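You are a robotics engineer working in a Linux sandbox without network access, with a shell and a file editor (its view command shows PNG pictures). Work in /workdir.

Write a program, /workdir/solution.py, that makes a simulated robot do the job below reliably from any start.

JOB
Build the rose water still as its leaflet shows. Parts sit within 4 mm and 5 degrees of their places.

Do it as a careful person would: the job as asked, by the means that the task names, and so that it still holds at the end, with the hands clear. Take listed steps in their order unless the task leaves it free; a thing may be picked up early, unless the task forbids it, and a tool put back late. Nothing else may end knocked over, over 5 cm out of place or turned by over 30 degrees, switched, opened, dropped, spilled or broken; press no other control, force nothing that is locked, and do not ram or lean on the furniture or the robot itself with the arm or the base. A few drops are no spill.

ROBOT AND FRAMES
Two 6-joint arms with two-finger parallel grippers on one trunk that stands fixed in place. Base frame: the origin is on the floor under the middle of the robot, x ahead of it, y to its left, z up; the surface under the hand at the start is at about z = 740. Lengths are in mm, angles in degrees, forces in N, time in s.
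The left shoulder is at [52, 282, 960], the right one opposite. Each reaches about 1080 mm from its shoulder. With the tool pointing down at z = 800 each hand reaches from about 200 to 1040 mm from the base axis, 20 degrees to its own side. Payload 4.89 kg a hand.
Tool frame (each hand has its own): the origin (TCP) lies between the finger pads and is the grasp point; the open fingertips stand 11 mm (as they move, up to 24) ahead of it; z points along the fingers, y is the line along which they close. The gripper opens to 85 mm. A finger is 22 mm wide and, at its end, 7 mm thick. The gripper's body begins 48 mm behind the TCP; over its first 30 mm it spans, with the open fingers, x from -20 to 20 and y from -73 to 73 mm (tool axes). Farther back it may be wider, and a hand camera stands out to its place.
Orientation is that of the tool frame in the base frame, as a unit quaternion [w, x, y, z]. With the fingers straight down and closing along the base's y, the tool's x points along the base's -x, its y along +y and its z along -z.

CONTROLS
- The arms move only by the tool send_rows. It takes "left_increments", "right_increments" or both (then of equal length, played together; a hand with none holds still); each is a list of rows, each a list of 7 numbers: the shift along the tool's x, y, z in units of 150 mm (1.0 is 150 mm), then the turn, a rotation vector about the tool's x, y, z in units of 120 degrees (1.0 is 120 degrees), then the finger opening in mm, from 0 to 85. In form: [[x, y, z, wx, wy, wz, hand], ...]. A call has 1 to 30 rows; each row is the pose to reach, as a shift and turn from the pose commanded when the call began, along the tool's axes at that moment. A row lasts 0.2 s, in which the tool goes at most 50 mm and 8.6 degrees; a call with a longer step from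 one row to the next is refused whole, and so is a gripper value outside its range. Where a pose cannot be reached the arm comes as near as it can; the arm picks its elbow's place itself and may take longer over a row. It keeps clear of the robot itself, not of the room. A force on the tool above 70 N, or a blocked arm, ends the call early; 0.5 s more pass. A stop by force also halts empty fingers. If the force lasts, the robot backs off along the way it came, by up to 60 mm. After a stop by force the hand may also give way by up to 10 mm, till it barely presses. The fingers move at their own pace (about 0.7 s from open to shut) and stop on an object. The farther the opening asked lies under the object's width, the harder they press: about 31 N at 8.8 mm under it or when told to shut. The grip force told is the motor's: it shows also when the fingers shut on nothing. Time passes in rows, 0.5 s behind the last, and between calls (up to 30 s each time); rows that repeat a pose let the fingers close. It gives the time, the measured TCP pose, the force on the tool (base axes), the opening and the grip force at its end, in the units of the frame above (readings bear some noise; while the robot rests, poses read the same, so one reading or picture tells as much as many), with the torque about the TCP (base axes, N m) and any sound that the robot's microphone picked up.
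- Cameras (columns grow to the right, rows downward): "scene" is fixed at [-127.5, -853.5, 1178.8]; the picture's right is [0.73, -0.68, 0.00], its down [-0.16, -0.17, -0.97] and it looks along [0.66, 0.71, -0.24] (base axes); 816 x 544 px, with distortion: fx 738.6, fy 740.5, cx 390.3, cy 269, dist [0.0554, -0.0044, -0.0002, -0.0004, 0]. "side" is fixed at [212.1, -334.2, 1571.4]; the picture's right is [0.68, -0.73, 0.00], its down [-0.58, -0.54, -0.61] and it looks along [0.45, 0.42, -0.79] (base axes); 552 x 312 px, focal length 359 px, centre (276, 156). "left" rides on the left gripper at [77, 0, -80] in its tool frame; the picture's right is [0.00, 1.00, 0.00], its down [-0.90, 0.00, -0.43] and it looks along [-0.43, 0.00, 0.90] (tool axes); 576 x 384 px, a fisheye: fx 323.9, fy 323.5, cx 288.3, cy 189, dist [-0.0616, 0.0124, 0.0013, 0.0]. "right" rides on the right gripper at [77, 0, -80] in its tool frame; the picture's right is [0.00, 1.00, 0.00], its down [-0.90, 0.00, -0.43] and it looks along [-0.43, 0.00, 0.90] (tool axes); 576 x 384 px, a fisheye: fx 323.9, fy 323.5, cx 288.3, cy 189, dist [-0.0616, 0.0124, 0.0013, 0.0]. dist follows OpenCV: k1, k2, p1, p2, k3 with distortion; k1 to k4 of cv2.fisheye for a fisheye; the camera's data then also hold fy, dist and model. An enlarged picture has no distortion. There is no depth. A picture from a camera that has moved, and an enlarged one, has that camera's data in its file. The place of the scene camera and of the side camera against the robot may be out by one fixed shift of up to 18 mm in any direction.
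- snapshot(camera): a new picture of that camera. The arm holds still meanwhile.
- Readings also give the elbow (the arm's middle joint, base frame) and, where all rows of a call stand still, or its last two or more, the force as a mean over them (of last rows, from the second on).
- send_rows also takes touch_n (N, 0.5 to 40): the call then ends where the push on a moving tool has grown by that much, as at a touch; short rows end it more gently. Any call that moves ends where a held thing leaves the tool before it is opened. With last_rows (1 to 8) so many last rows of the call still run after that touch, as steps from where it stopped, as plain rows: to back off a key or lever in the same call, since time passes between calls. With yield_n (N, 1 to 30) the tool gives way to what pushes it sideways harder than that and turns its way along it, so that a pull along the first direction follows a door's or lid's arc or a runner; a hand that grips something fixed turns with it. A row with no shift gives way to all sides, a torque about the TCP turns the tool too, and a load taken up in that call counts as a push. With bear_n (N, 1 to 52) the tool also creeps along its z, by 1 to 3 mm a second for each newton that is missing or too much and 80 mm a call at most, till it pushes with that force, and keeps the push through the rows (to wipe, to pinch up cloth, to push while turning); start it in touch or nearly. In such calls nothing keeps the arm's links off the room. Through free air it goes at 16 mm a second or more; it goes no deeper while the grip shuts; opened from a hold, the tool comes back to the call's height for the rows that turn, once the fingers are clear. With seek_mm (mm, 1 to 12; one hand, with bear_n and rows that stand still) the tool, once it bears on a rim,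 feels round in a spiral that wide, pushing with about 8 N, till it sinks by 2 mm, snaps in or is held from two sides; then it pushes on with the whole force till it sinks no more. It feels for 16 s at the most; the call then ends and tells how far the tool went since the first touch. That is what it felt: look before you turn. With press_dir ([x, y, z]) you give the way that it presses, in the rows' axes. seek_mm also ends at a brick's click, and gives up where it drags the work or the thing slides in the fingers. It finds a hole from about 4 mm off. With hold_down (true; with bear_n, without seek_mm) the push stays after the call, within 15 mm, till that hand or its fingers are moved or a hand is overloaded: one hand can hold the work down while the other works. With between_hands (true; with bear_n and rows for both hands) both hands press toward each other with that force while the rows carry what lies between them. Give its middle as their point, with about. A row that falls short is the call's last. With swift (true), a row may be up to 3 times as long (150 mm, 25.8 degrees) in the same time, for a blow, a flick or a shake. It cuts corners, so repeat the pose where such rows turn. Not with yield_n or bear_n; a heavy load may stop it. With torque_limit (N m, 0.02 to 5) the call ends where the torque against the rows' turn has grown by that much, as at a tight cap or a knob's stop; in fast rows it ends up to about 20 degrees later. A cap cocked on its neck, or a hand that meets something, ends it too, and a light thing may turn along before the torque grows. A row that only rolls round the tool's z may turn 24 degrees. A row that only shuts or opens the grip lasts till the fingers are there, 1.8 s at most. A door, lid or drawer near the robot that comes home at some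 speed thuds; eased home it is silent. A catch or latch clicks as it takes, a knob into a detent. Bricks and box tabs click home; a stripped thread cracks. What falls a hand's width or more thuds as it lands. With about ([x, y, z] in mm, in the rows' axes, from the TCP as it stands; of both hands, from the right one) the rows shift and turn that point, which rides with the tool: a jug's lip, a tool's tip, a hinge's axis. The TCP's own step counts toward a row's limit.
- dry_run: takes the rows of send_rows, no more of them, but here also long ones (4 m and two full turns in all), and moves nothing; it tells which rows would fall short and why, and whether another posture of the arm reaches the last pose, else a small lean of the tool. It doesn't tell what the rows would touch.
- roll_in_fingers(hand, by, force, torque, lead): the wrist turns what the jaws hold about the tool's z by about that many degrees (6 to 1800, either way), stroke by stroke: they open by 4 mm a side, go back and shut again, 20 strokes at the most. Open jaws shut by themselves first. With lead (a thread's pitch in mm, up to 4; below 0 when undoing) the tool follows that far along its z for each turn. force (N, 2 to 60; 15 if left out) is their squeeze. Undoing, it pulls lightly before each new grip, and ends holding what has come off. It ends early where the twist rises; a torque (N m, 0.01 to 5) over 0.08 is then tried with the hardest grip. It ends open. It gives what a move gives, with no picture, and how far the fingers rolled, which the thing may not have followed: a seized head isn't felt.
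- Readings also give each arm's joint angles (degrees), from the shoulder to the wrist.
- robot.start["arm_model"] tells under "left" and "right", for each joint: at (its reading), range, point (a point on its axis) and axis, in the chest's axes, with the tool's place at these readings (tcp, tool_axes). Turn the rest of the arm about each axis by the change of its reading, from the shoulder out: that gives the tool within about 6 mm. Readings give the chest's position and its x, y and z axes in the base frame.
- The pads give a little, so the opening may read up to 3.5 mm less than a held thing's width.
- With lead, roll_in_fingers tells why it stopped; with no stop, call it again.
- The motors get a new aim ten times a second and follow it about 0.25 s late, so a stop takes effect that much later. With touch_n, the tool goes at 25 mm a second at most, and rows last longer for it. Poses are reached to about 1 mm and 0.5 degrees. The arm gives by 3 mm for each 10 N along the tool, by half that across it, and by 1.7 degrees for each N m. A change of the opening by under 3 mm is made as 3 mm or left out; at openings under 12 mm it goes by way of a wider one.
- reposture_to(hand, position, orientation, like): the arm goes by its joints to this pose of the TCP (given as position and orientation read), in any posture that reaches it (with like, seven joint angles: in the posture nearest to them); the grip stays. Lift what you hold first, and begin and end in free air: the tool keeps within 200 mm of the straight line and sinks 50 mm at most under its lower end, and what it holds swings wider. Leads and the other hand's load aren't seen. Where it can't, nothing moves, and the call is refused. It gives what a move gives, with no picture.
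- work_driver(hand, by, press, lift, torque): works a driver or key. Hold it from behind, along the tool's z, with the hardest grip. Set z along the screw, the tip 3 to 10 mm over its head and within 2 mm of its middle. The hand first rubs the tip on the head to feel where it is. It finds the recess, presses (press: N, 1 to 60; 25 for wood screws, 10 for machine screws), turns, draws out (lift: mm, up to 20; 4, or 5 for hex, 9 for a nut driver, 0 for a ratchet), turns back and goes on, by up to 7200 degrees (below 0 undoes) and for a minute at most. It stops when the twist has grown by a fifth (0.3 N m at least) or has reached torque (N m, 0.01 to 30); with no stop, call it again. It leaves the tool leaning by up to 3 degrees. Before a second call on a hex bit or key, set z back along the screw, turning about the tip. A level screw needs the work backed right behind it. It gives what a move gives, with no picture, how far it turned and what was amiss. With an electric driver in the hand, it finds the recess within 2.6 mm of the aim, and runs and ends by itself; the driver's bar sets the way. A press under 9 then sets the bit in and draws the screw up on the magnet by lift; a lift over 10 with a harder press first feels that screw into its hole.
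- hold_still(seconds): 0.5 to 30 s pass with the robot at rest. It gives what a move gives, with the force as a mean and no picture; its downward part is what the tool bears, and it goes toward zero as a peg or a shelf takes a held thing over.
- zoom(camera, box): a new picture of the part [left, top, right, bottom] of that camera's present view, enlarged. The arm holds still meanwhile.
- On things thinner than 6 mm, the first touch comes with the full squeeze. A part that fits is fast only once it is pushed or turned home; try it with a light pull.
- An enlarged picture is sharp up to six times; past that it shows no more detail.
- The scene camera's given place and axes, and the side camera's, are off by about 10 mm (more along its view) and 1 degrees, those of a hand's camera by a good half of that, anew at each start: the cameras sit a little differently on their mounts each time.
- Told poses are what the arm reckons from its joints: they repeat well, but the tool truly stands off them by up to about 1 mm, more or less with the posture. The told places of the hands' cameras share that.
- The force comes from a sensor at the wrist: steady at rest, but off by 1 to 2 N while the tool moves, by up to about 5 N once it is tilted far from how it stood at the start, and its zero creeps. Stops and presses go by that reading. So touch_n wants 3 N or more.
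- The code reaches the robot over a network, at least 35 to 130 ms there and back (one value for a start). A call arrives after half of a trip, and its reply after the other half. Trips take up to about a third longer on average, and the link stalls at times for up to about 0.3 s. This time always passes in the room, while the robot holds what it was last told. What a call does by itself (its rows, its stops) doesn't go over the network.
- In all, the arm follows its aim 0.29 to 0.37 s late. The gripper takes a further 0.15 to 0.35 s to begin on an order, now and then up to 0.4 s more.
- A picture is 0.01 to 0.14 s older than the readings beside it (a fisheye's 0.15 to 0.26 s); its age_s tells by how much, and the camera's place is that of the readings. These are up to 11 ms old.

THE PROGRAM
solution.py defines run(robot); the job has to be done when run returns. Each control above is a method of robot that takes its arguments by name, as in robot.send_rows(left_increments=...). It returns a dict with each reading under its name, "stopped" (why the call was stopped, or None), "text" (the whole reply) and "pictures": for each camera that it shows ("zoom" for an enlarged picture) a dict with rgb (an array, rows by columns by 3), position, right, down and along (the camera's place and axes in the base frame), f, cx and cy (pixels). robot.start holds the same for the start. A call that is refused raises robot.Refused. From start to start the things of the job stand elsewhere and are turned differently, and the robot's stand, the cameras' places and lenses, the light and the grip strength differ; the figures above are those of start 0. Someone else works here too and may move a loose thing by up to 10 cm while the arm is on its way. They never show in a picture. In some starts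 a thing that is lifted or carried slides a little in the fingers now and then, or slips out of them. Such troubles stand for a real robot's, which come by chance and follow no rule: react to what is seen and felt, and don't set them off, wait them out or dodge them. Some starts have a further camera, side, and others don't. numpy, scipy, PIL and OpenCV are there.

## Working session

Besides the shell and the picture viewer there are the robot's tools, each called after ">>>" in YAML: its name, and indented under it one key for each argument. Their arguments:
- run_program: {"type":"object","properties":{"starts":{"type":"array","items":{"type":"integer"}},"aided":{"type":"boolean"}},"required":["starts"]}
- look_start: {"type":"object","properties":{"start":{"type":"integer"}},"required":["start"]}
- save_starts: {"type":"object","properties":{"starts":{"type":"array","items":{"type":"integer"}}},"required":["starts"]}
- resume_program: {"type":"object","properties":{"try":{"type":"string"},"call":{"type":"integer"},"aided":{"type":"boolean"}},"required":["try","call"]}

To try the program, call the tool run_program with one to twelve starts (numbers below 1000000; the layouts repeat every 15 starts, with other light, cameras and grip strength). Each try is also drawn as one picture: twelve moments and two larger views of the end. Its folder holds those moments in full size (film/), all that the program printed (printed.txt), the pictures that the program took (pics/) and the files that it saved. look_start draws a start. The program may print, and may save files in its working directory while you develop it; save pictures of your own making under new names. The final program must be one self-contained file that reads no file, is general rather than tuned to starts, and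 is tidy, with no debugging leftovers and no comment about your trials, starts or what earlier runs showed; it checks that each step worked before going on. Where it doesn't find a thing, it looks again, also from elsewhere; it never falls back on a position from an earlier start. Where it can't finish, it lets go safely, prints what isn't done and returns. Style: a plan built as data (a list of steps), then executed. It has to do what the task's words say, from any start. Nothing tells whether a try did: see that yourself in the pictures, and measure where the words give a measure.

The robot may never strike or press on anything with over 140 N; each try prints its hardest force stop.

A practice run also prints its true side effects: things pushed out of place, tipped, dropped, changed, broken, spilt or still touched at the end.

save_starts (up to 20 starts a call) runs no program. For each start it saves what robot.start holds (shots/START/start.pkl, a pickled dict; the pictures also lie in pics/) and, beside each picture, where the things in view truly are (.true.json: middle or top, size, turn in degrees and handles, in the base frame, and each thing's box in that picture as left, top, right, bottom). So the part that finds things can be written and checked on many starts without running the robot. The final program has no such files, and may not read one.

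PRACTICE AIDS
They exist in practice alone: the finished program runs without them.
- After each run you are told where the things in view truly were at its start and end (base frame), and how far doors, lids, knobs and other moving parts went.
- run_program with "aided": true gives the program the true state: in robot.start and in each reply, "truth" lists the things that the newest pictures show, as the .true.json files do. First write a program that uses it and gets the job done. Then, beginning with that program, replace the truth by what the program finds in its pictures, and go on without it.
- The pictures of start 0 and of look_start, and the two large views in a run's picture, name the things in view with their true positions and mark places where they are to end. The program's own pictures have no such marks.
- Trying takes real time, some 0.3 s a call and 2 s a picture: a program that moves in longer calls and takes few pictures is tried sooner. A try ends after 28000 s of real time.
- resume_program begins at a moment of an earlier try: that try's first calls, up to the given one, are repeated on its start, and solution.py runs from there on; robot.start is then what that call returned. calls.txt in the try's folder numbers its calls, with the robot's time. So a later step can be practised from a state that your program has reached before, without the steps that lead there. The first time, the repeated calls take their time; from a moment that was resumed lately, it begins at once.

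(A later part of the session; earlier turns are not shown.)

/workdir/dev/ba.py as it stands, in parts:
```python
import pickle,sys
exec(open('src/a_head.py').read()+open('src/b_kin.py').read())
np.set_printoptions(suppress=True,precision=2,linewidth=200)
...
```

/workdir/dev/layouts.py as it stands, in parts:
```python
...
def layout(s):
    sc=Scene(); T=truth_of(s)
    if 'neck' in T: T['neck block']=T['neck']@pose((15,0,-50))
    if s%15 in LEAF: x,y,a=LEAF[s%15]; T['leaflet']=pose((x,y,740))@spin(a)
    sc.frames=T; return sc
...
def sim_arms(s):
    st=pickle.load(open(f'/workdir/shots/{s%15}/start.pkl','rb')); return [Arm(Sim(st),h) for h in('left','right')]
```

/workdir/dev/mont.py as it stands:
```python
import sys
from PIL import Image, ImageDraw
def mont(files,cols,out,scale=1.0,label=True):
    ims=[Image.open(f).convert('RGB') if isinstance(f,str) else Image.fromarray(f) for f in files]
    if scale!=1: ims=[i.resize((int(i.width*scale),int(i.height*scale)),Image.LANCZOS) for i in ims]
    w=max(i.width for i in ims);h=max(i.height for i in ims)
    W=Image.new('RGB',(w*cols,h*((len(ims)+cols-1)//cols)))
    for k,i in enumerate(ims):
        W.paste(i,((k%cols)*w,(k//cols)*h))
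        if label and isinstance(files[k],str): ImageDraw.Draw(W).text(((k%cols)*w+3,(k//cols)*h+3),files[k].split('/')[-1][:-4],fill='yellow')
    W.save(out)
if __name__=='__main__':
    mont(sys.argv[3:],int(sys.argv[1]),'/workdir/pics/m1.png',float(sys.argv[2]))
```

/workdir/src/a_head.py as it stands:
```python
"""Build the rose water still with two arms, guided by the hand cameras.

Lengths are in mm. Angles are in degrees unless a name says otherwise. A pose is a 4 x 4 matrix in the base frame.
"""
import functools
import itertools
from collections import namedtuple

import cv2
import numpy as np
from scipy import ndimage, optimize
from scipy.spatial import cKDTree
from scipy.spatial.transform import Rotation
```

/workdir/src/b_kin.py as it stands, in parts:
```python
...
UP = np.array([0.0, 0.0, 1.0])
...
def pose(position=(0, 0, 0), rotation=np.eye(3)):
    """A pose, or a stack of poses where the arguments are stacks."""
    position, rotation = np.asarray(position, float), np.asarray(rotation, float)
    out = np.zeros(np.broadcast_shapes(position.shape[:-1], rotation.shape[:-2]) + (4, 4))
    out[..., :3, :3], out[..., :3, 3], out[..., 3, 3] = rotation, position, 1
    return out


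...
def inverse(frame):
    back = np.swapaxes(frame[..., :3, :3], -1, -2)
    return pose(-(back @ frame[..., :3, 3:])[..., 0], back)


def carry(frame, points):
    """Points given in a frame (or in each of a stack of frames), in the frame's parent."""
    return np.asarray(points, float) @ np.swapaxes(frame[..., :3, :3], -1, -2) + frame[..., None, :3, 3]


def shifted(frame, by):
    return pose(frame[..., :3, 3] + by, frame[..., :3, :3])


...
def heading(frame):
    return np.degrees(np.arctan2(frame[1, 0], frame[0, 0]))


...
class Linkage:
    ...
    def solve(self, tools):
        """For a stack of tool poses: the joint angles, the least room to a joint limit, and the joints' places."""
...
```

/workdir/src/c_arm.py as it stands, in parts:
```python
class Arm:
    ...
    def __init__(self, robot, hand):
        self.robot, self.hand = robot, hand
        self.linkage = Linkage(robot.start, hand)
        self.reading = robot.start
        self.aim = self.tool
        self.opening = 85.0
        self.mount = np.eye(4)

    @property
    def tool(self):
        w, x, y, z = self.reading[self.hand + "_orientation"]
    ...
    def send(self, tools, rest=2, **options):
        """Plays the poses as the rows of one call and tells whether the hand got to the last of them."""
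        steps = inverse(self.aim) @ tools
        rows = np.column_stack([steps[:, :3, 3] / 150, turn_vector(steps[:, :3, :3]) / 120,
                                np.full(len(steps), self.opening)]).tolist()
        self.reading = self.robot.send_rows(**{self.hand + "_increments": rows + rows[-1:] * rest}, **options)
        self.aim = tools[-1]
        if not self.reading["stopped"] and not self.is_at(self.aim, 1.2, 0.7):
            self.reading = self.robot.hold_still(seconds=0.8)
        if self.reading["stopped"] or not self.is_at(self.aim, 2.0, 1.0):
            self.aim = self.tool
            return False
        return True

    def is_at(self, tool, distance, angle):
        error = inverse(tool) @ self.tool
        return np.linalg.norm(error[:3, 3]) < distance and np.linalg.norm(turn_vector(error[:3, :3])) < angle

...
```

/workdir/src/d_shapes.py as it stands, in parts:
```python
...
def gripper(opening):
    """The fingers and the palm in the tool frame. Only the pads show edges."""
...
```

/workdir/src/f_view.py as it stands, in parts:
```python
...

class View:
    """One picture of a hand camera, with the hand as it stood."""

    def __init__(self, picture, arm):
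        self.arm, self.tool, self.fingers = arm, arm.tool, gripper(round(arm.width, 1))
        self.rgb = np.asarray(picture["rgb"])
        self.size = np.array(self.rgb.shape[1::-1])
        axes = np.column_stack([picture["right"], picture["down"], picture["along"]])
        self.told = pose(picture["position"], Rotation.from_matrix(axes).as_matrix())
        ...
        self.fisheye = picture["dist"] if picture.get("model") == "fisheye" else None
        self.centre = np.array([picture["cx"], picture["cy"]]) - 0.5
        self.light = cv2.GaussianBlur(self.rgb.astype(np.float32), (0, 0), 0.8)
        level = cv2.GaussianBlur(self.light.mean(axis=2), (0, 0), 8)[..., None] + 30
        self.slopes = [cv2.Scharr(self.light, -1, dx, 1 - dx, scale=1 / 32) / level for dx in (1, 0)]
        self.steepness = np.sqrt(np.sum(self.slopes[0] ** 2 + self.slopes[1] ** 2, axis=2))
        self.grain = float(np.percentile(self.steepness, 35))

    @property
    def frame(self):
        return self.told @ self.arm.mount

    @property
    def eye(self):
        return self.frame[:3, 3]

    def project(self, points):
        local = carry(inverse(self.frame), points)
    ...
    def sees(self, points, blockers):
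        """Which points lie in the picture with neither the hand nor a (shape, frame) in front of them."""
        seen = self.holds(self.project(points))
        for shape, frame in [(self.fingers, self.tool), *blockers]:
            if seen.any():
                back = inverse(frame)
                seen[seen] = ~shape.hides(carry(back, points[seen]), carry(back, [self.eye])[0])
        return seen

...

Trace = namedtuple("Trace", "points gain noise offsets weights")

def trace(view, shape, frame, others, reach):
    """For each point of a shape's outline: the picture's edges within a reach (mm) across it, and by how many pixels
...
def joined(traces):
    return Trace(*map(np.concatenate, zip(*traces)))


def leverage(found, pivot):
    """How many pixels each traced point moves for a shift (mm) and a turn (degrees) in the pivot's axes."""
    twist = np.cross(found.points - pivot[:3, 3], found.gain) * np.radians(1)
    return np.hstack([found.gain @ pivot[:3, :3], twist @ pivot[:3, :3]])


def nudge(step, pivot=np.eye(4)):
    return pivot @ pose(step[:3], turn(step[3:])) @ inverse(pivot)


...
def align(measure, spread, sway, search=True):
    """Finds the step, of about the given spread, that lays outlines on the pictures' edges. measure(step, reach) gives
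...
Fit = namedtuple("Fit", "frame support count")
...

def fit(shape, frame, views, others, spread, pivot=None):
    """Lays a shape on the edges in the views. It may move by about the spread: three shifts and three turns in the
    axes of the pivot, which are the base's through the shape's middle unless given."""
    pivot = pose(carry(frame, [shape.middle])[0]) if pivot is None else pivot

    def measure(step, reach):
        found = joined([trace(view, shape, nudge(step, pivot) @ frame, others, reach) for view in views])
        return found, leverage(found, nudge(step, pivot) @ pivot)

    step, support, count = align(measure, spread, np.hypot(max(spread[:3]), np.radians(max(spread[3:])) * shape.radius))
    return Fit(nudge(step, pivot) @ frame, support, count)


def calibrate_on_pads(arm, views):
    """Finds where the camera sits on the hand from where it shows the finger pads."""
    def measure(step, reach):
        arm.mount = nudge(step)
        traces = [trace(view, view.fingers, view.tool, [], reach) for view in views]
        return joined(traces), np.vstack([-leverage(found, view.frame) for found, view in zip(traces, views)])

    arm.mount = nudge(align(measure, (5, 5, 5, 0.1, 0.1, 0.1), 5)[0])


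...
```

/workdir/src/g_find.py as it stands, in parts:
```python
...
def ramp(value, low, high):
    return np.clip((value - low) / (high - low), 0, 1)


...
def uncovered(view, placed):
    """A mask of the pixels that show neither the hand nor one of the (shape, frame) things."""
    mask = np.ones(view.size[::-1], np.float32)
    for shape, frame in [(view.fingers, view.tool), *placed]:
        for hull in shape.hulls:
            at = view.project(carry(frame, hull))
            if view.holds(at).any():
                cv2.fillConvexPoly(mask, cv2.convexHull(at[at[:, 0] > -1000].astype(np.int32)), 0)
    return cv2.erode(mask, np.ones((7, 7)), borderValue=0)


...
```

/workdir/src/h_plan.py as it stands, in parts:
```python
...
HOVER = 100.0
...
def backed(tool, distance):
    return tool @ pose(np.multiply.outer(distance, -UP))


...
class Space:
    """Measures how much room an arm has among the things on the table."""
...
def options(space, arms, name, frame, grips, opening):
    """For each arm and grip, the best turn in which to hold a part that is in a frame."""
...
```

```bash
cd /workdir && cat src/h_plan.py; cat dev/common.py dev/truth.py dev/layouts.py dev/t11.py dev/t9.py
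```

```text
# ---------------------------------------------------------------------------------------------------- planning

HOVER = 100.0
BEST_ROOM = 25.0


def downward(x, y, z, yaw=0, lean=0):
    """A tool pose with the fingers down, leaning away from the camera's side."""
    return pose((x, y, z), turn(yaw * UP) @ turn([0, 180 - lean, 0]))


def backed(tool, distance):
    return tool @ pose(np.multiply.outer(distance, -UP))


Load = namedtuple("Load", "name frame")


class Space:
    """Measures how much room an arm has among the things on the table."""

    def __init__(self, scene, *without):
        self.table, self.placed = scene.table, scene.placed(*without)
        self.tree = cKDTree(np.vstack([carry(frame, shape.points) for shape, frame in self.placed] + [scene.clutter, -UP]))

    def room_of(self, centres, radii):
        """The least gap between a set of balls and the things or the table, for each of a stack of such sets."""
        radii = np.broadcast_to(radii, centres.shape[:-1])
        gaps = centres[..., 2] - self.table - radii
        for size in (radii < 10), (radii >= 10):
            near = size & (centres[..., 2] - radii < self.tree.maxes[2] + BEST_ROOM)
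            if near.any():
                far = self.tree.query(centres[near], distance_upper_bound=radii[near].max() + BEST_ROOM)[0]
                gaps[near] = np.minimum(gaps[near], far - radii[near])
        return np.minimum(gaps.min(axis=-1), BEST_ROOM)

    def hand_room(self, tools, opening):
        balls = hand_balls(round(opening))
        return self.room_of(carry(tools, balls[:, :3]), balls[:, 3])

    def arm_room(self, arm, tools):
        elbow, outer, knuckle, centre = np.swapaxes(arm.linkage.solve(tools)[2], 0, 1)
        forearm = [outer + share * (elbow - outer) for share in np.linspace(0, 0.8, 7)]
        wrist = [(outer + knuckle) / 2, knuckle, (knuckle + centre) / 2]
        return self.room_of(np.stack(forearm + wrist, axis=1), 68.0)

    def load_room(self, name, frames):
        points = SHAPES[name].points
        return self.room_of(carry(frames, points[::len(points) // 400 + 1]), 0.0)

    def room(self, arm, tools, load=None):
        room = np.minimum(self.hand_room(tools, arm.opening), self.arm_room(arm, tools))
        return room if load is None else np.minimum(room, self.load_room(load.name, tools @ load.frame))

    def lift(self, name, frame):
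        """How far a part has to rise from a frame to be clear of what it stands in."""
        heights = np.arange(10.0, 130.0, 4.0)
        clear = self.load_room(name, shifted(frame, heights[:, None] * UP)) > 14
        return heights[np.argmax(clear)] if clear.any() else heights[-1]

    def unseen(self, point, eyes):
        hidden = np.zeros(len(eyes), bool)
        for shape, frame in self.placed:
            hidden |= shape.hides(carry(inverse(frame), eyes), carry(inverse(frame), [point])[0])
        return hidden

    def costs(self, arm, name, frame, grip, opening, lift):
        """What it costs to hold a part in a frame with a grip, for each turn of the part that looks the same."""
        tools = frame @ SYMMETRY[name] @ grip.tool
        ends = np.stack([tools, backed(tools, HOVER), shifted(tools, (lift + 25) * UP)])
        angles, play, _ = arm.linkage.solve(ends.reshape(-1, 4, 4))
        angles, play = angles.reshape(3, -1, 6), play.reshape(3, -1).min(axis=0)
        across = -arm.linkage.side * tools[:, 1, 3]
        able = (play > 1) & (np.ptp(angles, axis=0).max(axis=1) < 70) & (across < 330) & (tools[:, 2, 2] < 0.1)
        costs = np.full(len(tools), np.inf)
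        if able.any():
            tools, path = tools[able], np.concatenate([ends[:, able], backed(tools[able], 40)[None]]).reshape(-1, 4, 4)
            hand = self.hand_room(path, opening).reshape(4, -1).min(axis=0)
            links = self.arm_room(arm, path).reshape(4, -1).min(axis=0)
            eyes = carry(backed(tools, HOVER / 2), [(77, 0, -80)])[:, 0]
            costs[able] = (np.where(np.minimum(hand, links) < 1.5, np.inf, grip.cost) +
                           3 * ramp(hand, 16, 0) ** 2 + 3 * ramp(links, BEST_ROOM, 0) + 1.5 * ramp(play[able], 16, 0) +
                           (angle_between(tools[:, :3, 2], -UP) / 45) ** 2 + 1.5 * ramp(across[able], -100, 330) ** 2 +
                           np.abs(angles[0, able, 5]) / 400 + self.unseen(carry(tools[0], [(0, 0, 15)])[0], eyes))
        return costs

    def route(self, arm, goal, load=None):
        """Closely spaced poses that take the hand to a goal with room to spare, or None."""
        start = arm.aim
        inward = [unit((arm.linkage.root - end[:3, 3]) * [1, 1, 0]) for end in (start, goal)]
        ways = [[]]
        for height in np.arange(max(start[2, 3], goal[2, 3]), self.table + 420, 35):
            for pull in (0, 70, 160, 280):
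                ways.append([shifted(end, (height - end[2, 3]) * UP + pull * back) for end, back in zip((start, goal), inward)])
                rise = [shifted(end, min(height - end[2, 3], 70) * UP) for end in (start, goal)]
                ways.append([rise[0], *ways[-1], rise[1]])
        ways.sort(key=lambda way: np.linalg.norm(np.diff([end[:3, 3] for end in [start, *way, goal]], axis=0), axis=1).sum())
        ends = self.room(arm, np.array([start, goal]), load)
        for wanted, way, long_way in itertools.product((20, 8), ways, (False, True)):
            stops = [start, *way, goal]
            tools = np.concatenate([sweep(a, b, long_way=long_way and i == len(way) // 2)
                                    for i, (a, b) in enumerate(zip(stops, stops[1:]))])
            if arm.linkage.follows(np.concatenate([start[None], tools])):
                needed = np.minimum.reduce([np.full(len(tools), wanted)] + [
                    room - 1 + 0.2 * np.linalg.norm(tools[:, :3, 3] - end[:3, 3], axis=1) for room, end in zip(ends, (start, goal))])
                if all(np.all(self.room(arm, tools[part], load) >= needed[part]) for part in (slice(2, None, 5), slice(None))):
                    return tools
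        return None


Option = namedtuple("Option", "cost arm grip turn")
Move = namedtuple("Move", "cost arm grip turn target")


def reaching(grip):
    return min(grip.width + 18, 85)


def releasing(grip):
    return min(grip.width + 11, 85)


def options(space, arms, name, frame, grips, opening):
    """For each arm and grip, the best turn in which to hold a part that is in a frame."""
    lift, found = space.lift(name, frame), []
    for arm, grip in itertools.product(arms, grips):
        costs = space.costs(arm, name, frame, grip, opening(grip), lift)
        found.append(Option(costs.min(), arm, grip, SYMMETRY[name][np.argmin(costs)]))
    return found


def best_move(picks, places, target):
    return min((Move(pick.cost + place.cost, pick.arm, pick.grip, pick.turn, target) for pick, place in zip(picks, places)),
               key=lambda move: move.cost)


def free_spots(space, count):
    """Spots on the table, within easy reach of both arms, that are farthest from everything."""
    spots = np.stack(np.meshgrid(np.arange(450, 800, 20), np.arange(-300, 301, 20)), axis=-1).reshape(-1, 2)
    gaps = np.minimum(cKDTree(space.tree.data[:, :2]).query(spots)[0], 140) - 0.1 * np.abs(spots - (600, 0)).sum(axis=1)
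    found = []
    for spot in spots[np.argsort(-gaps)]:
        if len(found) < count and all(np.linalg.norm(spot - other) > 150 for other in found):
            found.append(spot)
    return found


def resting_places(space, name):
    """Frames in which a part can be put down on the way."""
    rest = LAID_OUT[name]
    if name in (part for part, _, _ in STANDS.values()):
        rest = FALLEN[name][0]
    middle = carry(rest.frame, [SHAPES[name].middle])[0] * [1, 1, 0]
    return [pose([*spot, space.table]) @ spin(yaw) @ pose(-middle) @ rest.frame
            for spot in free_spots(space, 2) for yaw in rest.yaws[::max(len(rest.yaws) // 6, 1)]]


def plan_move(scene, arms, name, goal):
    """The best way to take a part to its goal, or else to a place from which it can be taken there."""
    space, grips = Space(scene, name), GRIPS[name]
    picks = options(space, arms, name, scene.frames[name], grips, reaching)
    places = options(space, arms, name, goal, grips, releasing)
    best = best_move(picks, places, None)
    if best.cost > min(pick.cost for pick in picks) + min(place.cost for place in places) + 4:
        for frame in resting_places(space, name):
            between = options(space, arms, name, frame, grips, reaching)
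            first = best_move(picks, between, frame)
            first = first._replace(cost=first.cost + best_move(between, places, None).cost + 3)
            best = min(best, first, key=lambda move: move.cost)
    return best
import pickle,json,glob,sys,time,os
for _f in sorted(glob.glob('/workdir/src/*.py')): exec(compile(open(_f).read(),_f,'exec'))
np.set_printoptions(suppress=True,precision=2,linewidth=200)
sys.path.insert(0,'/workdir/dev')
from mont import mont
exec(open('/workdir/dev/truth.py').read())
def truth_of(start):
    T={}
    for f in glob.glob(f'/workdir/shots/{start%15}/pics/*.true.json'):
        for t in json.load(open(f))['things']: T[t['name']]=t
    return true_frames(T.values())
def draw(view,placed,scale=1,others=()):
    im=cv2.resize(view.rgb,None,fx=scale,fy=scale,interpolation=cv2.INTER_CUBIC)
    for shape,frame in placed:
        P,T=view.outline(shape,frame,[p for p in list(placed)+list(others) if p[0] is not shape])
        for u in view.project(P):
            cv2.circle(im,tuple(np.round(((u+.5)*scale-.5)*16).astype(int)),12,(0,255,0),-1,cv2.LINE_AA,4)
    return im
class FakeArm:
    def __init__(s,hand): s.hand=hand; s.mount=np.eye(4)
def views_of(path,key='full',arms=None,keep=lambda l:True):
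    L=pickle.load(open(path,'rb')); arms=arms or {h:FakeArm(h) for h in('left','right')}; out=[]
    for l in L:
        if not keep(l) or l.get(key) is None: continue
        a=arms[l['hand']]; a.tool=l['tool']; a.width=min(l.get('width',85),85); v=View(l[key],a); v.log=l; out.append(v)
    return arms,out
TRUE_NAMES={'still base':'base','boiler':'boiler','column':'column','petal basket':'basket','dome':'dome','flask':'flask','funnel':'funnel','cooler shelf':'shelf','cooler cup':'cup','cooling coil':'coil','thermometer':'thermometer','swan neck':'neck','shelf rest':'shelf rest','neck block':'neck block','coil block':'coil block','still leaflet':'leaflet'}
def true_frames(things):
    out={}
    for t in things:
        n=TRUE_NAMES.get(t['name'])
        if not n: continue
        R=turn(t['yaw']*UP); c=np.array(t['centre'],float)
        if n=='thermometer':
            R=R@turn([t['tilt'],0,0]); out[n]=pose(c-R@[0,0,26],R)
        elif n=='neck': out[n]=pose(c-[0,0,8],R)
        else: out[n]=pose([c[0],c[1],t['foot_top_z'][0]],R)
    return out
# true layouts for offline planning; leaflet poses from surveys
LEAF={0:(1045,123,-91.7),1:(902,-111,-93.8),6:(1053,-17,-87.2),7:(1145,134,-92.5),9:(1027,46,-90.5),10:(1155,68,-87.3)}
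if os.path.exists('/workdir/dev/leaf.json'): LEAF.update({int(k):v for k,v in json.load(open('/workdir/dev/leaf.json')).items()})
def layout(s):
    sc=Scene(); T=truth_of(s)
    if 'neck' in T: T['neck block']=T['neck']@pose((15,0,-50))
    if s%15 in LEAF: x,y,a=LEAF[s%15]; T['leaflet']=pose((x,y,740))@spin(a)
    sc.frames=T; return sc
class Sim:
    def __init__(s,st): s.start=st
def sim_arms(s):
    st=pickle.load(open(f'/workdir/shots/{s%15}/start.pkl','rb')); return [Arm(Sim(st),h) for h in('left','right')]
exec(open('dev/common.py').read()); exec(open('dev/layouts.py').read())
for s in map(int,sys.argv[1:]):
    sc=layout(s); arms=sim_arms(s); out=[]; t0=time.time()
    for a in arms: a.aim=downward(450,650*a.linkage.side,1100)
    for st in PLAN:
        n=st.part; goal=sc.goal(st)
        if n in sc.frames:
          for k in range(3):
            m=plan_move(sc,arms,n,goal); tg=goal if m.target is None else m.target
            if not np.isfinite(m.cost): out.append(n[:4]+' NONE'); break
            a=m.arm; sp=Space(sc,n); pick=sc.frames[n]@m.turn@m.grip.tool; o=options(sp,[a],n,tg,[m.grip],releasing)[0]; put=tg@o.turn@m.grip.tool
            a.opening=reaching(m.grip); r1=Space(sc).route(a,backed(pick,HOVER))
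            a.opening=m.grip.width; a.aim=shifted(pick,sp.lift(n,sc.frames[n])*UP); r2=sp.route(a,shifted(put,sp.lift(n,tg)*UP),Load(n,inverse(m.grip.tool))); a.aim=backed(put,HOVER)
            out.append('%s %s%.1f %d/%d%s%s%s'%(n[:4],a.hand[0].upper(),m.cost,angle_between(pick[:3,2],-UP),angle_between(put[:3,2],-UP),' r1!'*(r1 is None),' r2!'*(r2 is None),' RELAY'*(m.target is not None)))
            sc.frames[n]=tg
            if m.target is None: break
        sc.frames[n]=goal
    print(s,'%.0fs'%(time.time()-t0),' | '.join(out),flush=True)
exec(open('dev/common.py').read())
def note(self,name,q,finds):
    rival=max([a for a,n,f in finds if n==name and np.linalg.norm(f[:3,3]-self.frames[name][:3,3])>12]+[0]); LOG.append('%s %.2f/%.2f'%(name[:6],q,rival))
Scene.note=note
ims=[]
for s in map(int,sys.argv[1:]):
    arms,VV=views_of(f'runs/009_start{s}/log.pkl'); V=[v for v in VV if not v.log.get('pads')]
    T=truth_of(s); t0=time.time(); LOG=[]; sc=Scene(); A=list(arms.values())
    for a in A: calibrate_on_pads(a,[v for v in VV if v.arm is a])
    ev=Evidence(V,[],sc.table); sc.search(ev,['base'],0.12); sc.calibrate(A,V); ev.table=sc.table; LOG.append('|%.0fs'%(time.time()-t0))
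    sc.search(ev,sc.missing(),0.3); LOG.append('|%.0fs'%(time.time()-t0)); sc.calibrate(A,V)
    if sc.missing(): sc.search(Evidence(V,sc.placed(),sc.table),sc.missing(),0.2)
    LOG.append('|%.0fs'%(time.time()-t0)); sc.map_clutter(V); LOG.append('|%.0fs'%(time.time()-t0))
    print(s,'table %.1f'%sc.table,*LOG); print('   missing',sc.missing(),'err',{n:round(np.linalg.norm((carry(f,[SHAPES[n].middle])-carry(T[n],[SHAPES[n].middle]))[0,:2]),1) for n,f in sc.frames.items() if n in T and np.linalg.norm((carry(f,[SHAPES[n].middle])-carry(T[n],[SHAPES[n].middle]))[0,:2])>1.5})
    im=np.full((480,700,3),255,np.uint8); P=lambda p:(np.c_[(750-p[:,1])/2,(1255-p[:,0])/2]).astype(int)
    for sh,f in sc.placed():
        for u in P(carry(f,sh.points[::3])): cv2.circle(im,tuple(u),0,(170,170,170))
    for u,z in zip(P(sc.clutter),sc.clutter[:,2]-sc.table): cv2.circle(im,tuple(u),1,(255,0,0) if z>120 else (0,160,0) if z>60 else (0,0,255),-1)
    ims.append(im)
mont(ims,2,'pics/m1.png',0.9)
```

View /workdir/start0/pics/000_scene.png

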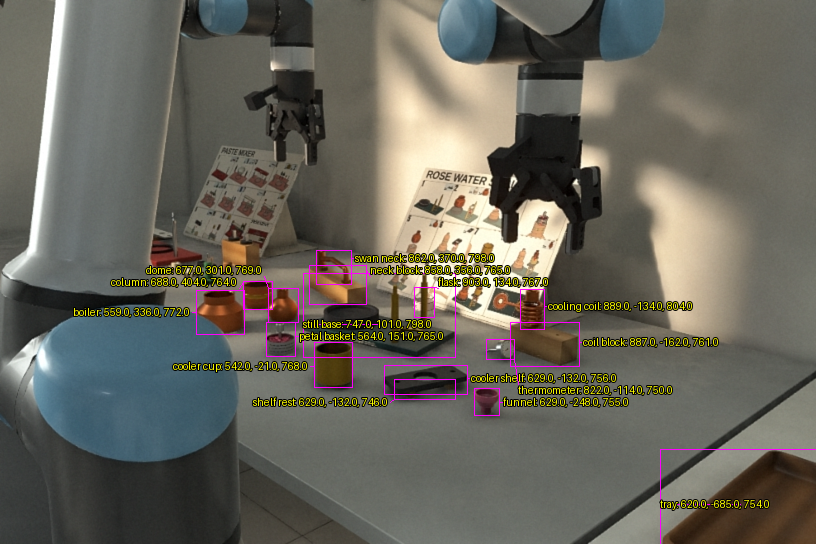

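```bash
cd /workdir && cat solution.py | tail -60; ls runs; ls runs/009_start15 | head -20; ls pics | head -50; python3 - <<'E'
import json
d=json.load(open('shots/0/pics/000_scene.true.json'))
for t in d['things']: print(t)
E
```

```text
        tools = np.concatenate([self.aim[None], tools])
        steps = inverse(tools[:-1]) @ tools[1:]
        cost = np.maximum(np.linalg.norm(steps[:, :3, 3], axis=1) / pace[0],
                          np.linalg.norm(turn_vector(steps[:, :3, :3]), axis=1) / pace[1])
        done = np.concatenate([[0], np.cumsum(cost + 1e-6)])
        calls = int(np.ceil(done[-1] / 22))
        for call in range(calls):
            speeds = next(s for s in map(self.ramp, itertools.count(1)) if s.sum() >= done[-1] / calls)
            at = np.interp((call + np.cumsum(speeds) / speeds.sum()) * done[-1] / calls, done, np.arange(len(done)))
            index = np.minimum(at.astype(int), len(steps) - 1)
            share = (at - index)[:, None]
            part = pose(share * steps[index, :3, 3], turn(share * turn_vector(steps[index, :3, :3])))
            if not self.send(tools[index] @ part):
                return False
        return True

    @staticmethod
    def ramp(count):
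        rows = np.arange(count)
        return np.minimum(0.3 * (1 + np.minimum(rows, rows[::-1])), 1)

    def glide(self, tool, pace=STEADY):
        return self.follow(sweep(self.aim, tool), pace)

    def feel(self, tool, step=4.0, force=4.0):
        """Goes straight to a pose but stops at a touch; tells whether it got there."""
        tools = sweep(self.aim, tool, step, 2.0)
        return all(self.send(tools[i:i + 28], rest=1, touch_n=force) for i in range(0, len(tools), 28))

    def set_opening(self, opening):
        opening = float(np.clip(opening, 0, 85))
        if opening != self.opening:
            self.opening = opening
            self.send(self.aim[None], rest=3)


import pickle
def hand_pose(x,y,z,yaw,lean):
    return pose([x,y,z],turn(yaw*UP)@turn([0,180-lean,0]))
SURVEY=[(520,400,1090,0,-20),(780,420,1090,10,0),(680,150,1090,90,0),(560,250,1100,-10,30),(680,330,1090,-90,0),(740,110,1090,-20,5),(500,80,1090,0,-20)]
def run(robot):
    arms={h:Arm(robot,h) for h in('left','right')}
    log=[]
    park=lambda a:hand_pose(450,650*a.linkage.side,1100,0,0)
    print(arms['right'].glide(park(arms['right']),Arm.FAST))
    for h,a in arms.items():
        s=a.linkage.side
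        for x,y,z,yaw,lean in SURVEY:
            T=hand_pose(x,y*s,z,yaw*s,lean)
            assert a.linkage.follows(sweep(a.aim,T))
            ok=a.glide(T,Arm.FAST)
            r=robot.snapshot(camera=h)
            if not ok: print('short',h,x,y,a.tool[:3,3])
            log.append(dict(hand=h,tool=a.tool,aim=a.aim,full=r['pictures'][h],width=a.width,truth=r.get('truth')))
        for w in(50,20):
            a.set_opening(w); r=robot.zoom(camera=h,box=[168,144,408,384])
            log.append(dict(hand=h,tool=a.tool,aim=a.aim,full=r['pictures']['zoom'],width=a.width,truth=r.get('truth'),pads=True))
        a.set_opening(85)
        a.glide(park(a),Arm.FAST)
    pickle.dump(log,open('log.pkl','wb'))
002_start4
003_start0
004_start0
005_start1
006_start2
007_start11
008_start15
008_start16
008_start17
009_start15
009_start16
009_start21
009_start22
009_start24
009_start25
calls.txt
film
film.png
log.pkl
pics
printed.txt
solution.py
m1.png
{'name': 'still base', 'centre': [747.0, 101.0, 798.0], 'size': [250.0, 130.0, 116.0], 'yaw': -78.0, 'tilt': 0, 'foot_top_z': [740.0, 856.0], 'box': [303, 273, 455, 357]}
{'name': 'boiler', 'centre': [559.0, 336.0, 772.0], 'size': [86.0, 86.0, 65.0], 'yaw': -79.0, 'tilt': 0, 'foot_top_z': [740.0, 805.0], 'box': [196, 290, 244, 334]}
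{'name': 'column', 'centre': [688.0, 404.0, 764.0], 'size': [57.0, 57.0, 48.0], 'yaw': -94.0, 'tilt': 0, 'foot_top_z': [740.0, 788.0], 'box': [243, 281, 272, 309]}
{'name': 'petal basket', 'centre': [564.0, 151.0, 765.0], 'size': [49.0, 49.0, 50.0], 'yaw': 56.0, 'tilt': 0, 'foot_top_z': [740.0, 790.0], 'box': [266, 322, 295, 356]}
{'name': 'dome', 'centre': [677.0, 301.0, 769.0], 'size': [59.0, 59.0, 58.0], 'yaw': -76.0, 'tilt': 0, 'foot_top_z': [740.0, 798.0], 'box': [268, 288, 298, 322]}
{'name': 'flask', 'centre': [903.0, 134.0, 767.0], 'size': [40.0, 40.0, 55.0], 'yaw': -128.0, 'tilt': 0, 'foot_top_z': [740.0, 795.0], 'box': [414, 287, 434, 317]}
{'name': 'funnel', 'centre': [629.0, -248.0, 755.0], 'size': [34.0, 34.0, 30.0], 'yaw': 135.0, 'tilt': 0, 'foot_top_z': [740.0, 770.0], 'box': [474, 388, 499, 415]}
{'name': 'cooler shelf', 'centre': [629.0, -132.0, 756.0], 'size': [54.0, 120.0, 8.0], 'yaw': -107.0, 'tilt': 0, 'foot_top_z': [752.0, 760.0], 'box': [384, 365, 467, 394]}
{'name': 'cooler cup', 'centre': [542.0, -21.0, 768.0], 'size': [57.0, 57.0, 56.0], 'yaw': -58.0, 'tilt': 0, 'foot_top_z': [740.0, 796.0], 'box': [314, 342, 352, 387]}
{'name': 'cooling coil', 'centre': [889.0, -134.0, 804.0], 'size': [40.0, 40.0, 84.0], 'yaw': -94.0, 'tilt': 0, 'foot_top_z': [762.0, 846.0], 'box': [520, 289, 544, 329]}
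{'name': 'thermometer', 'centre': [822.0, -114.0, 750.0], 'size': [32.0, 32.0, 52.0], 'yaw': -5.0, 'tilt': 71, 'foot_top_z': [727.0, 774.0], 'box': [486, 339, 514, 359]}
{'name': 'swan neck', 'centre': [862.0, 370.0, 798.0], 'size': [151.0, 21.0, 54.0], 'yaw': -105.0, 'tilt': 0, 'foot_top_z': [771.0, 825.0], 'box': [316, 250, 351, 284]}
{'name': 'shelf rest', 'centre': [629.0, -132.0, 746.0], 'size': [44.0, 100.0, 12.0], 'yaw': -107.0, 'tilt': 0, 'foot_top_z': [740.0, 752.0], 'box': [394, 379, 455, 399]}
{'name': 'neck block', 'centre': [858.0, 356.0, 765.0], 'size': [200.0, 44.0, 50.0], 'yaw': -105.0, 'tilt': 0, 'foot_top_z': [740.0, 790.0], 'box': [309, 265, 366, 304]}
{'name': 'coil block', 'centre': [887.0, -162.0, 761.0], 'size': [110.0, 44.0, 42.0], 'yaw': -94.0, 'tilt': 0, 'foot_top_z': [740.0, 782.0], 'box': [510, 322, 579, 366]}
{'name': 'tray', 'centre': [620.0, -685.0, 754.0], 'size': [225.0, 275.0, 28.0], 'yaw': -90.0, 'tilt': 0, 'foot_top_z': [740.0, 768.0], 'box': [660, 449, 821, 556]}
```

```bash
cd /workdir && cat > dev/t12.py <<'E'
exec(open('dev/common.py').read()); exec(open('dev/layouts.py').read())
for s in range(15):
    sc=layout(s); arms=sim_arms(s)
    for st in PLAN[:9]:
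        sc.frames[st.part]=sc.goal(st)
    if 'neck' not in sc.frames: print(s,'no neck'); continue
    goal=sc.goal(PLAN[9]); sp=Space(sc,'neck')
    pk=options(sp,arms,'neck',sc.frames['neck'],GRIPS['neck'],reaching); pl=options(sp,arms,'neck',goal,GRIPS['neck'],releasing)
    n=len(GRIPS['neck'])
    print(s,'neck',sc.frames['neck'][:2,3],round(heading(sc.frames['neck'])),'goal',goal[:2,3],round(heading(goal)),'pick',[ (round(min(o.cost for o in pk[i*n:i*n+n]),1),sum(np.isfinite(o.cost) for o in pk[i*n:i*n+n])) for i in (0,1)],'place',[(round(min(o.cost for o in pl[i*n:i*n+n]),1),sum(np.isfinite(o.cost) for o in pl[i*n:i*n+n])) for i in (0,1)])
E
python3 dev/t12.py
```

```text
0 neck [862. 370.] -105 goal [747.62  98.07] -78 pick [(np.float64(0.2), np.int64(44)), (np.float64(inf), np.int64(0))] place [(np.float64(0.2), np.int64(44)), (np.float64(0.9), np.int64(32))]
1 neck [687. 259.] -87 goal [619.1 -15. ] -88 pick [(np.float64(0.2), np.int64(63)), (np.float64(1.5), np.int64(18))] place [(np.float64(0.3), np.int64(52)), (np.float64(0.2), np.int64(54))]
2 neck [883. 285.] -100 goal [613.77 -96.99] 138 pick [(np.float64(0.2), np.int64(40)), (np.float64(inf), np.int64(0))] place [(np.float64(0.3), np.int64(30)), (np.float64(0.1), np.int64(58))]
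3 neck [991. 449.] -90 goal [875.1 136. ] -88 pick [(np.float64(0.6), np.int64(30)), (np.float64(inf), np.int64(0))] place [(np.float64(0.6), np.int64(32)), (np.float64(1.8), np.int64(12))]
4 neck [931. 355.] -85 goal [760.01  44.26] 175 pick [(np.float64(0.5), np.int64(36)), (np.float64(inf), np.int64(0))] place [(np.float64(0.1), np.int64(34)), (np.float64(0.5), np.int64(30))]
5 neck [846. 305.] -95 goal [836.31   3.02] -84 pick [(np.float64(0.2), np.int64(42)), (np.float64(4.8), np.int64(2))] place [(np.float64(0.6), np.int64(28)), (np.float64(0.6), np.int64(30))]
6 neck [859. 299.] -102 goal [ 583.01 -171.74] 175 pick [(np.float64(0.2), np.int64(40)), (np.float64(inf), np.int64(0))] place [(np.float64(0.7), np.int64(38)), (np.float64(0.0), np.int64(60))]
7 neck [928. 462.] -57 goal [906.26 137.99] 85 pick [(np.float64(0.2), np.int64(36)), (np.float64(inf), np.int64(0))] place [(np.float64(0.6), np.int64(28)), (np.float64(2.2), np.int64(10))]
8 neck [890. 302.] -97 goal [718.1   66.78] 165 pick [(np.float64(0.2), np.int64(40)), (np.float64(inf), np.int64(0))] place [(np.float64(0.0), np.int64(29)), (np.float64(0.6), np.int64(39))]
9 neck [865. 420.] -90 goal [701.   198.95] -179 pick [(np.float64(0.2), np.int64(38)), (np.float64(inf), np.int64(0))] place [(np.float64(0.0), np.int64(40)), (np.float64(1.1), np.int64(25))]
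10 neck [935. 321.] -82 goal [767.   -31.16] -177 pick [(np.float64(0.5), np.int64(36)), (np.float64(inf), np.int64(0))] place [(np.float64(0.5), np.int64(32)), (np.float64(0.1), np.int64(34))]
11 neck [907. 355.] -95 goal [849.05  89.  ] -89 pick [(np.float64(0.2), np.int64(40)), (np.float64(inf), np.int64(0))] place [(np.float64(0.5), np.int64(32)), (np.float64(1.2), np.int64(20))]
12 neck [932. 401.] -92 goal [849.37  86.02] -83 pick [(np.float64(0.5), np.int64(38)), (np.float64(inf), np.int64(0))] place [(np.float64(0.4), np.int64(32)), (np.float64(1.3), np.int64(22))]
13 neck [791. 394.] -61 goal [755.  90.] -90 pick [(np.float64(0.2), np.int64(54)), (np.float64(inf), np.int64(0))] place [(np.float64(0.2), np.int64(42)), (np.float64(0.7), np.int64(30))]
14 neck [979. 305.] -86 goal [879.12  -2.22] 68 pick [(np.float64(0.6), np.int64(30)), (np.float64(inf), np.int64(0))] place [(np.float64(1.1), np.int64(28)), (np.float64(0.8), np.int64(24))]
```

```bash
cd /workdir && python3 - <<'E'
import re
def sub(path, old, new):
    s=open(path).read(); assert s.count(old)==1,(path,old,s.count(old)); open(path,'w').write(s.replace(old,new))

sub('src/a_head.py','import functools','import copy\nimport functools')

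# arm
sub('src/c_arm.py','''        self.mount = np.eye(4)

''','''        self.mount = np.eye(4)
        self.load = None

''')
sub('src/c_arm.py','''not self.is_at(self.aim, 2.0, 1.0)''','''not self.is_at(self.aim, 3.5, 1.5)''')
sub('src/c_arm.py','''    def is_at(self''','''    def rest(self):
        self.reading = self.robot.hold_still(seconds=0.6)
        self.aim = self.tool

    def is_at(self''')

# camera geometry apart from the picture
s=open('src/f_view.py').read()
a=s.index('class View:'); b=s.index('    @property\n    def frame')
s=s[:a]+'''class Camera:
    """The geometry of a hand camera's picture, with the hand as it stood and what it held."""

    def __init__(self, picture, arm, load=None):
        self.arm, self.load, self.tool, self.fingers = arm, load, arm.tool, gripper(round(arm.width, 1))
        self.size = np.array(np.shape(picture["rgb"])[1::-1])
        axes = np.column_stack([picture["right"], picture["down"], picture["along"]])
        self.told = pose(picture["position"], Rotation.from_matrix(axes).as_matrix())
        self.focal = np.array([picture["f"], picture.get("fy", picture["f"])])
        self.fisheye = picture["dist"] if picture.get("model") == "fisheye" else None
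        self.centre = np.array([picture["cx"], picture["cy"]]) - 0.5

    def at(self, tool):
        """This camera with the hand, as it is now, at another pose."""
        other = copy.copy(self)
        other.told, other.tool = tool @ inverse(self.tool) @ self.told, tool
        other.load, other.fingers = self.arm.load, gripper(round(self.arm.width, 1))
        return other

    @property
    def own(self):
        held = [(SHAPES[self.load.name], self.tool @ self.load.frame)] if self.load else []
        return [(self.fingers, self.tool), *held]

'''+s[b:]
s=s.replace("for shape, frame in [(self.fingers, self.tool), *blockers]:","for shape, frame in [*self.own, *blockers]:")
s=s.replace('''Trace = namedtuple(''','''class View(Camera):
    """A picture and the slopes of its brightness."""

    def __init__(self, picture, arm, load=None):
        super().__init__(picture, arm, load)
        self.rgb = np.asarray(picture["rgb"])
        self.light = cv2.GaussianBlur(self.rgb.astype(np.float32), (0, 0), 0.8)
        level = cv2.GaussianBlur(self.light.mean(axis=2), (0, 0), 8)[..., None] + 30
        self.slopes = [cv2.Scharr(self.light, -1, dx, 1 - dx, scale=1 / 32) / level for dx in (1, 0)]
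        self.steepness = np.sqrt(np.sum(self.slopes[0] ** 2 + self.slopes[1] ** 2, axis=2))
        self.grain = float(np.percentile(self.steepness, 35))


Trace = namedtuple(''')
a=s.index('def fit(shape'); b=s.index('def calibrate_on_pads')
s=s[:a]+'''def fit(shape, frame, views, others, spread, pivot=None, riders=()):
    """Lays a shape, and the (shape, frame) things that ride on it, on the edges in the views. It may move by about the
    spread: three shifts and three turns in the pivot's axes, by default the base's through the shape's middle."""
    pivot = pose(carry(frame, [shape.middle])[0]) if pivot is None else pivot

    def measure(step, reach):
        things = [(thing, nudge(step, pivot) @ at) for thing, at in [(shape, frame), *riders]]
        found = joined([trace(view, *thing, [*things[:i], *things[i + 1:], *others], reach)
                        for view in views for i, thing in enumerate(things)])
        return found, leverage(found, nudge(step, pivot) @ pivot)

    sway = np.hypot(max(spread[:3]), np.radians(max(spread[3:])) * shape.radius)
    step, support, count = align(measure, spread, sway)
    return Fit(nudge(step, pivot) @ frame, support, count)


'''+s[b:]
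open('src/f_view.py','w').write(s)
sub('src/g_find.py','for shape, frame in [(view.fingers, view.tool), *placed]:','for shape, frame in [*view.own, *placed]:')
sub('src/h_plan.py','HOVER = 100.0\n','HOVERS = np.array([100.0, 75.0, 50.0])\n')
sub('src/h_plan.py','''        ends = np.stack([tools, backed(tools, HOVER), shifted(tools, (lift + 25) * UP)])
        angles, play, _ = arm.linkage.solve(ends.reshape(-1, 4, 4))
        angles, play = angles.reshape(3, -1, 6), play.reshape(3, -1).min(axis=0)
''','''        ends = np.stack([tools, backed(tools, HOVERS[-1]), shifted(tools, (lift + 5) * UP), backed(tools, HOVERS[0])])
        angles, plays, _ = arm.linkage.solve(ends.reshape(-1, 4, 4))
        angles, plays = angles.reshape(4, -1, 6)[:3], plays.reshape(4, -1)
        play = plays[:3].min(axis=0)
''')
sub('src/h_plan.py','''            tools, path = tools[able], np.concatenate([ends[:, able], backed(tools[able], 40)[None]]).reshape(-1, 4, 4)
''','''            tools, path = tools[able], np.concatenate([ends[:3, able], backed(tools[able], 25)[None]]).reshape(-1, 4, 4)
''')
sub('src/h_plan.py','backed(tools, HOVER / 2)','backed(tools, HOVERS[-1])')
sub('src/h_plan.py','1.5 * ramp(play[able], 16, 0) +','1.5 * ramp(plays.min(axis=0)[able], 16, 0) +')
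E
sed -i 's/HOVER)/HOVERS[-1])/g' dev/t11.py; python3 dev/t11.py 7 14 3; python3 - <<'E'
import pickle
L=pickle.load(open('/workdir/runs/007_start11/log.pkl','rb'))
print(len(L)); 
for l in L[:6]: print({k:(v if k not in('full','zoom','truth','tool','aim') else (v['rgb'].shape,v['f'],v['cx'],v['cy']) if isinstance(v,dict) and 'rgb' in v else '.') for k,v in l.items()})
E
```

```text
7 9s boil L0.5 15/15 | flas L0.6 15/15 | colu L0.5 15/15 | funn L0.5 15/15 | bask L1.1 15/15 | dome L3.5 45/45 | shel L1.2 15/15 | cup R4.3 45/45 | coil L2.7 15/15 | neck L4.1 33/33 | ther L3.2 30/40
14 7s boil L0.8 15/15 | flas L0.7 15/15 | colu L0.8 15/15 | funn L1.4 15/15 | bask L1.3 15/15 | dome R0.9 15/15 | shel R2.8 29/29 | cup R1.7 29/29 | coil R3.1 29/29 | neck NONE | ther R3.0 31/40
3 7s boil L0.0 0/0 | flas L0.7 15/15 | colu L0.0 0/0 | funn L0.5 15/15 | bask L0.6 0/0 | dome L0.6 15/15 | shel R2.0 15/15 | cup L0.6 15/15 | coil R3.1 29/29 | neck L1.2 14/14 | ther L3.2 30/40
10
{'name': 'boiler', 'hand': 'left', 'tool': '.', 'full': ((384, 576, 3), 323.9, 288.3, 189.0), 'zoom': ((576, 576, 3), 616.3, 288.6, 99.2), 'side': {'position': array([  64.1, -490.1, 1070.9]), 'right': array([ 0.656 , -0.7547,  0.    ]), 'down': array([-0.1567, -0.1362, -0.9782]), 'along': array([ 0.7383,  0.6417, -0.2076]), 'f': 3453.9, 'cx': 210.0, 'cy': 743.7, 'age_s': 0.045, 'rgb': array([[[118, 119, 112],
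        [118, 120, 112],
        [119, 120, 112],
        ...,
        [121, 122, 115],
        [121, 122, 114],
        [122, 123, 115]],

       [[116, 118, 110],
        [118, 119, 111],
        [119, 120, 112],
        ...,
        [122, 123, 115],
        [121, 123, 115],
        [121, 123, 115]],

       [[116, 118, 110],
        [118, 119, 111],
        [120, 122, 113],
        ...,
        [121, 123, 115],
        [122, 123, 116],
        [123, 123, 116]],

       ...,

       [[ 78,  77,  73],
        [ 79,  79,  75],
        [ 80,  80,  75],
        ...,
        [164, 161, 151],
        [164, 160, 151],
        [162, 159, 150]],

       [[ 78,  77,  74],
        [ 78,  77,  74],
        [ 77,  76,  72],
        ...,
        [163, 160, 151],
        [163, 160, 150],
        [162, 160, 150]],

       [[ 78,  77,  74],
        [ 78,  77,  74],
        [ 78,  77,  74],
        ...,
        [162, 158, 150],
        [162, 158, 149],
        [160, 158, 148]]], shape=(542, 816, 3), dtype=uint8)}, 'width': 56.8}
{'name': 'column', 'hand': 'left', 'tool': '.', 'full': ((384, 576, 3), 323.9, 288.3, 189.0), 'zoom': ((576, 576, 3), 616.3, 288.6, 99.2), 'side': {'position': array([  64.1, -490.1, 1070.9]), 'right': array([ 0.656 , -0.7547,  0.    ]), 'down': array([-0.1567, -0.1362, -0.9782]), 'along': array([ 0.7383,  0.6417, -0.2076]), 'f': 3435.2, 'cx': 210.0, 'cy': 815.0, 'age_s': 0.03, 'rgb': array([[[115, 112, 106],
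        [115, 114, 108],
        [117, 116, 110],
        ...,
        [120, 122, 114],
        [119, 121, 114],
        [120, 121, 114]],

       [[116, 115, 108],
        [116, 116, 109],
        [117, 117, 109],
        ...,
        [118, 120, 113],
        [118, 120, 112],
        [120, 121, 113]],

       [[116, 115, 108],
        [116, 115, 108],
        [115, 116, 109],
        ...,
        [119, 120, 113],
        [120, 121, 113],
        [120, 122, 113]],

       ...,

       [[ 76,  78,  73],
        [ 79,  79,  75],
        [ 81,  81,  77],
        ...,
        [168, 165, 155],
        [168, 165, 155],
        [166, 163, 154]],

       [[ 77,  78,  73],
        [ 78,  78,  74],
        [ 80,  79,  75],
        ...,
        [169, 166, 156],
        [167, 164, 155],
        [166, 164, 155]],

       [[ 77,  76,  72],
        [ 78,  78,  73],
        [ 79,  79,  75],
        ...,
        [168, 164, 155],
        [165, 162, 153],
        [166, 163, 154]]], shape=(542, 816, 3), dtype=uint8)}, 'width': 47.2}
{'name': 'dome', 'hand': 'left', 'tool': '.', 'full': ((384, 576, 3), 323.9, 288.3, 189.0), 'zoom': ((576, 576, 3), 616.3, 288.6, 99.2), 'side': {'position': array([  64.1, -490.1, 1070.9]), 'right': array([ 0.656 , -0.7547,  0.    ]), 'down': array([-0.1567, -0.1362, -0.9782]), 'along': array([ 0.7383,  0.6417, -0.2076]), 'f': 3447.1, 'cx': 210.0, 'cy': 767.5, 'age_s': 0.034, 'rgb': array([[[120, 120, 113],
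        [118, 118, 111],
        [117, 118, 112],
        ...,
        [120, 122, 114],
        [121, 122, 114],
        [120, 121, 113]],

       [[118, 118, 112],
        [117, 117, 111],
        [116, 117, 110],
        ...,
        [120, 122, 113],
        [120, 122, 114],
        [120, 122, 114]],

       [[118, 119, 112],
        [117, 118, 111],
        [117, 118, 111],
        ...,
        [121, 122, 114],
        [120, 122, 114],
        [120, 122, 114]],

       ...,

       [[ 78,  78,  73],
        [ 80,  80,  76],
        [ 80,  79,  75],
        ...,
        [165, 162, 153],
        [163, 160, 151],
        [162, 159, 149]],

       [[ 79,  78,  74],
        [ 81,  81,  76],
        [ 80,  80,  75],
        ...,
        [164, 161, 151],
        [162, 160, 150],
        [163, 160, 150]],

       [[ 79,  79,  74],
        [ 79,  80,  75],
        [ 80,  79,  76],
        ...,
        [163, 160, 150],
        [164, 160, 151],
        [163, 160, 150]]], shape=(542, 816, 3), dtype=uint8)}, 'width': 22.8}
{'name': 'petal basket', 'hand': 'left', 'tool': '.', 'full': ((384, 576, 3), 323.9, 288.3, 189.0), 'zoom': ((576, 576, 3), 616.3, 288.6, 99.2), 'side': {'position': array([  64.1, -490.1, 1070.9]), 'right': array([ 0.656 , -0.7547,  0.    ]), 'down': array([-0.1567, -0.1362, -0.9782]), 'along': array([ 0.7383,  0.6417, -0.2076]), 'f': 3447.1, 'cx': 210.0, 'cy': 767.5, 'age_s': 0.023, 'rgb': array([[[120, 121, 114],
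        [117, 117, 111],
        [117, 117, 111],
        ...,
        [120, 120, 113],
        [120, 120, 113],
        [120, 120, 113]],

       [[118, 119, 112],
        [117, 118, 111],
        [118, 118, 111],
        ...,
        [120, 121, 113],
        [120, 120, 113],
        [119, 120, 113]],

       [[119, 119, 112],
        [118, 119, 112],
        [118, 118, 112],
        ...,
        [122, 123, 115],
        [120, 121, 114],
        [119, 119, 112]],

       ...,

       [[ 80,  79,  74],
        [ 82,  82,  78],
        [ 81,  81,  77],
        ...,
        [163, 160, 151],
        [163, 160, 150],
        [162, 160, 150]],

       [[ 80,  79,  74],
        [ 80,  80,  76],
        [ 80,  80,  76],
        ...,
        [164, 161, 151],
        [162, 159, 150],
        [163, 160, 152]],

       [[ 78,  78,  72],
        [ 78,  78,  73],
        [ 79,  78,  75],
        ...,
        [163, 161, 151],
        [162, 160, 151],
        [163, 160, 152]]], shape=(542, 816, 3), dtype=uint8)}, 'width': 14.0}
{'name': 'swan neck', 'hand': 'left', 'tool': '.', 'full': ((384, 576, 3), 323.9, 288.3, 189.0), 'zoom': ((576, 576, 3), 616.3, 288.6, 99.2), 'side': {'position': array([  64.1, -490.1, 1070.9]), 'right': array([ 0.656 , -0.7547,  0.    ]), 'down': array([-0.1567, -0.1362, -0.9782]), 'along': array([ 0.7383,  0.6417, -0.2076]), 'f': 2909.5, 'cx': 240.5, 'cy': 731.7, 'age_s': 0.018, 'rgb': array([[[122, 121, 115],
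        [120, 120, 113],
        [121, 120, 113],
        ...,
        [124, 126, 119],
        [124, 126, 119],
        [123, 125, 118]],

       [[121, 120, 113],
        [121, 120, 113],
        [121, 120, 113],
        ...,
        [124, 126, 119],
        [124, 126, 119],
        [123, 126, 118]],

       [[121, 120, 113],
        [120, 119, 112],
        [121, 120, 113],
        ...,
        [124, 126, 119],
        [124, 126, 119],
        [124, 126, 118]],

       ...,

       [[ 64,  64,  61],
        [ 64,  64,  61],
        [ 66,  66,  63],
        ...,
        [168, 165, 156],
        [167, 164, 156],
        [165, 163, 153]],

       [[ 64,  64,  60],
        [ 64,  65,  61],
        [ 66,  66,  64],
        ...,
        [167, 165, 156],
        [167, 164, 155],
        [167, 164, 155]],

       [[ 63,  64,  60],
        [ 64,  65,  62],
        [ 66,  66,  63],
        ...,
        [168, 166, 157],
        [167, 165, 156],
        [166, 164, 155]]], shape=(542, 816, 3), dtype=uint8)}, 'width': 11.6}
{'name': 'flask', 'hand': 'right', 'tool': '.', 'full': ((384, 576, 3), 323.9, 288.3, 189.0), 'zoom': ((576, 576, 3), 616.3, 288.6, 99.2), 'side': {'position': array([  64.1, -490.1, 1070.9]), 'right': array([ 0.656 , -0.7547,  0.    ]), 'down': array([-0.1567, -0.1362, -0.9782]), 'along': array([ 0.7383,  0.6417, -0.2076]), 'f': 3453.9, 'cx': 210.0, 'cy': 743.7, 'age_s': 0.03, 'rgb': array([[[118, 118, 112],
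        [118, 118, 111],
        [119, 119, 112],
        ...,
        [121, 122, 115],
        [122, 123, 116],
        [123, 124, 116]],

       [[119, 120, 113],
        [118, 118, 111],
        [118, 118, 111],
        ...,
        [122, 123, 116],
        [122, 123, 116],
        [122, 124, 116]],

       [[118, 118, 111],
        [117, 118, 110],
        [117, 118, 110],
        ...,
        [123, 123, 116],
        [123, 123, 117],
        [124, 125, 117]],

       ...,

       [[ 77,  77,  72],
        [ 78,  78,  74],
        [ 79,  79,  75],
        ...,
        [166, 162, 153],
        [166, 163, 154],
        [165, 162, 153]],

       [[ 77,  78,  73],
        [ 78,  78,  74],
        [ 79,  79,  75],
        ...,
        [165, 161, 152],
        [165, 162, 152],
        [165, 163, 153]],

       [[ 77,  77,  72],
        [ 77,  78,  73],
        [ 78,  78,  74],
        ...,
        [164, 160, 152],
        [164, 161, 152],
        [166, 163, 154]]], shape=(542, 816, 3), dtype=uint8)}, 'width': 20.8}
```

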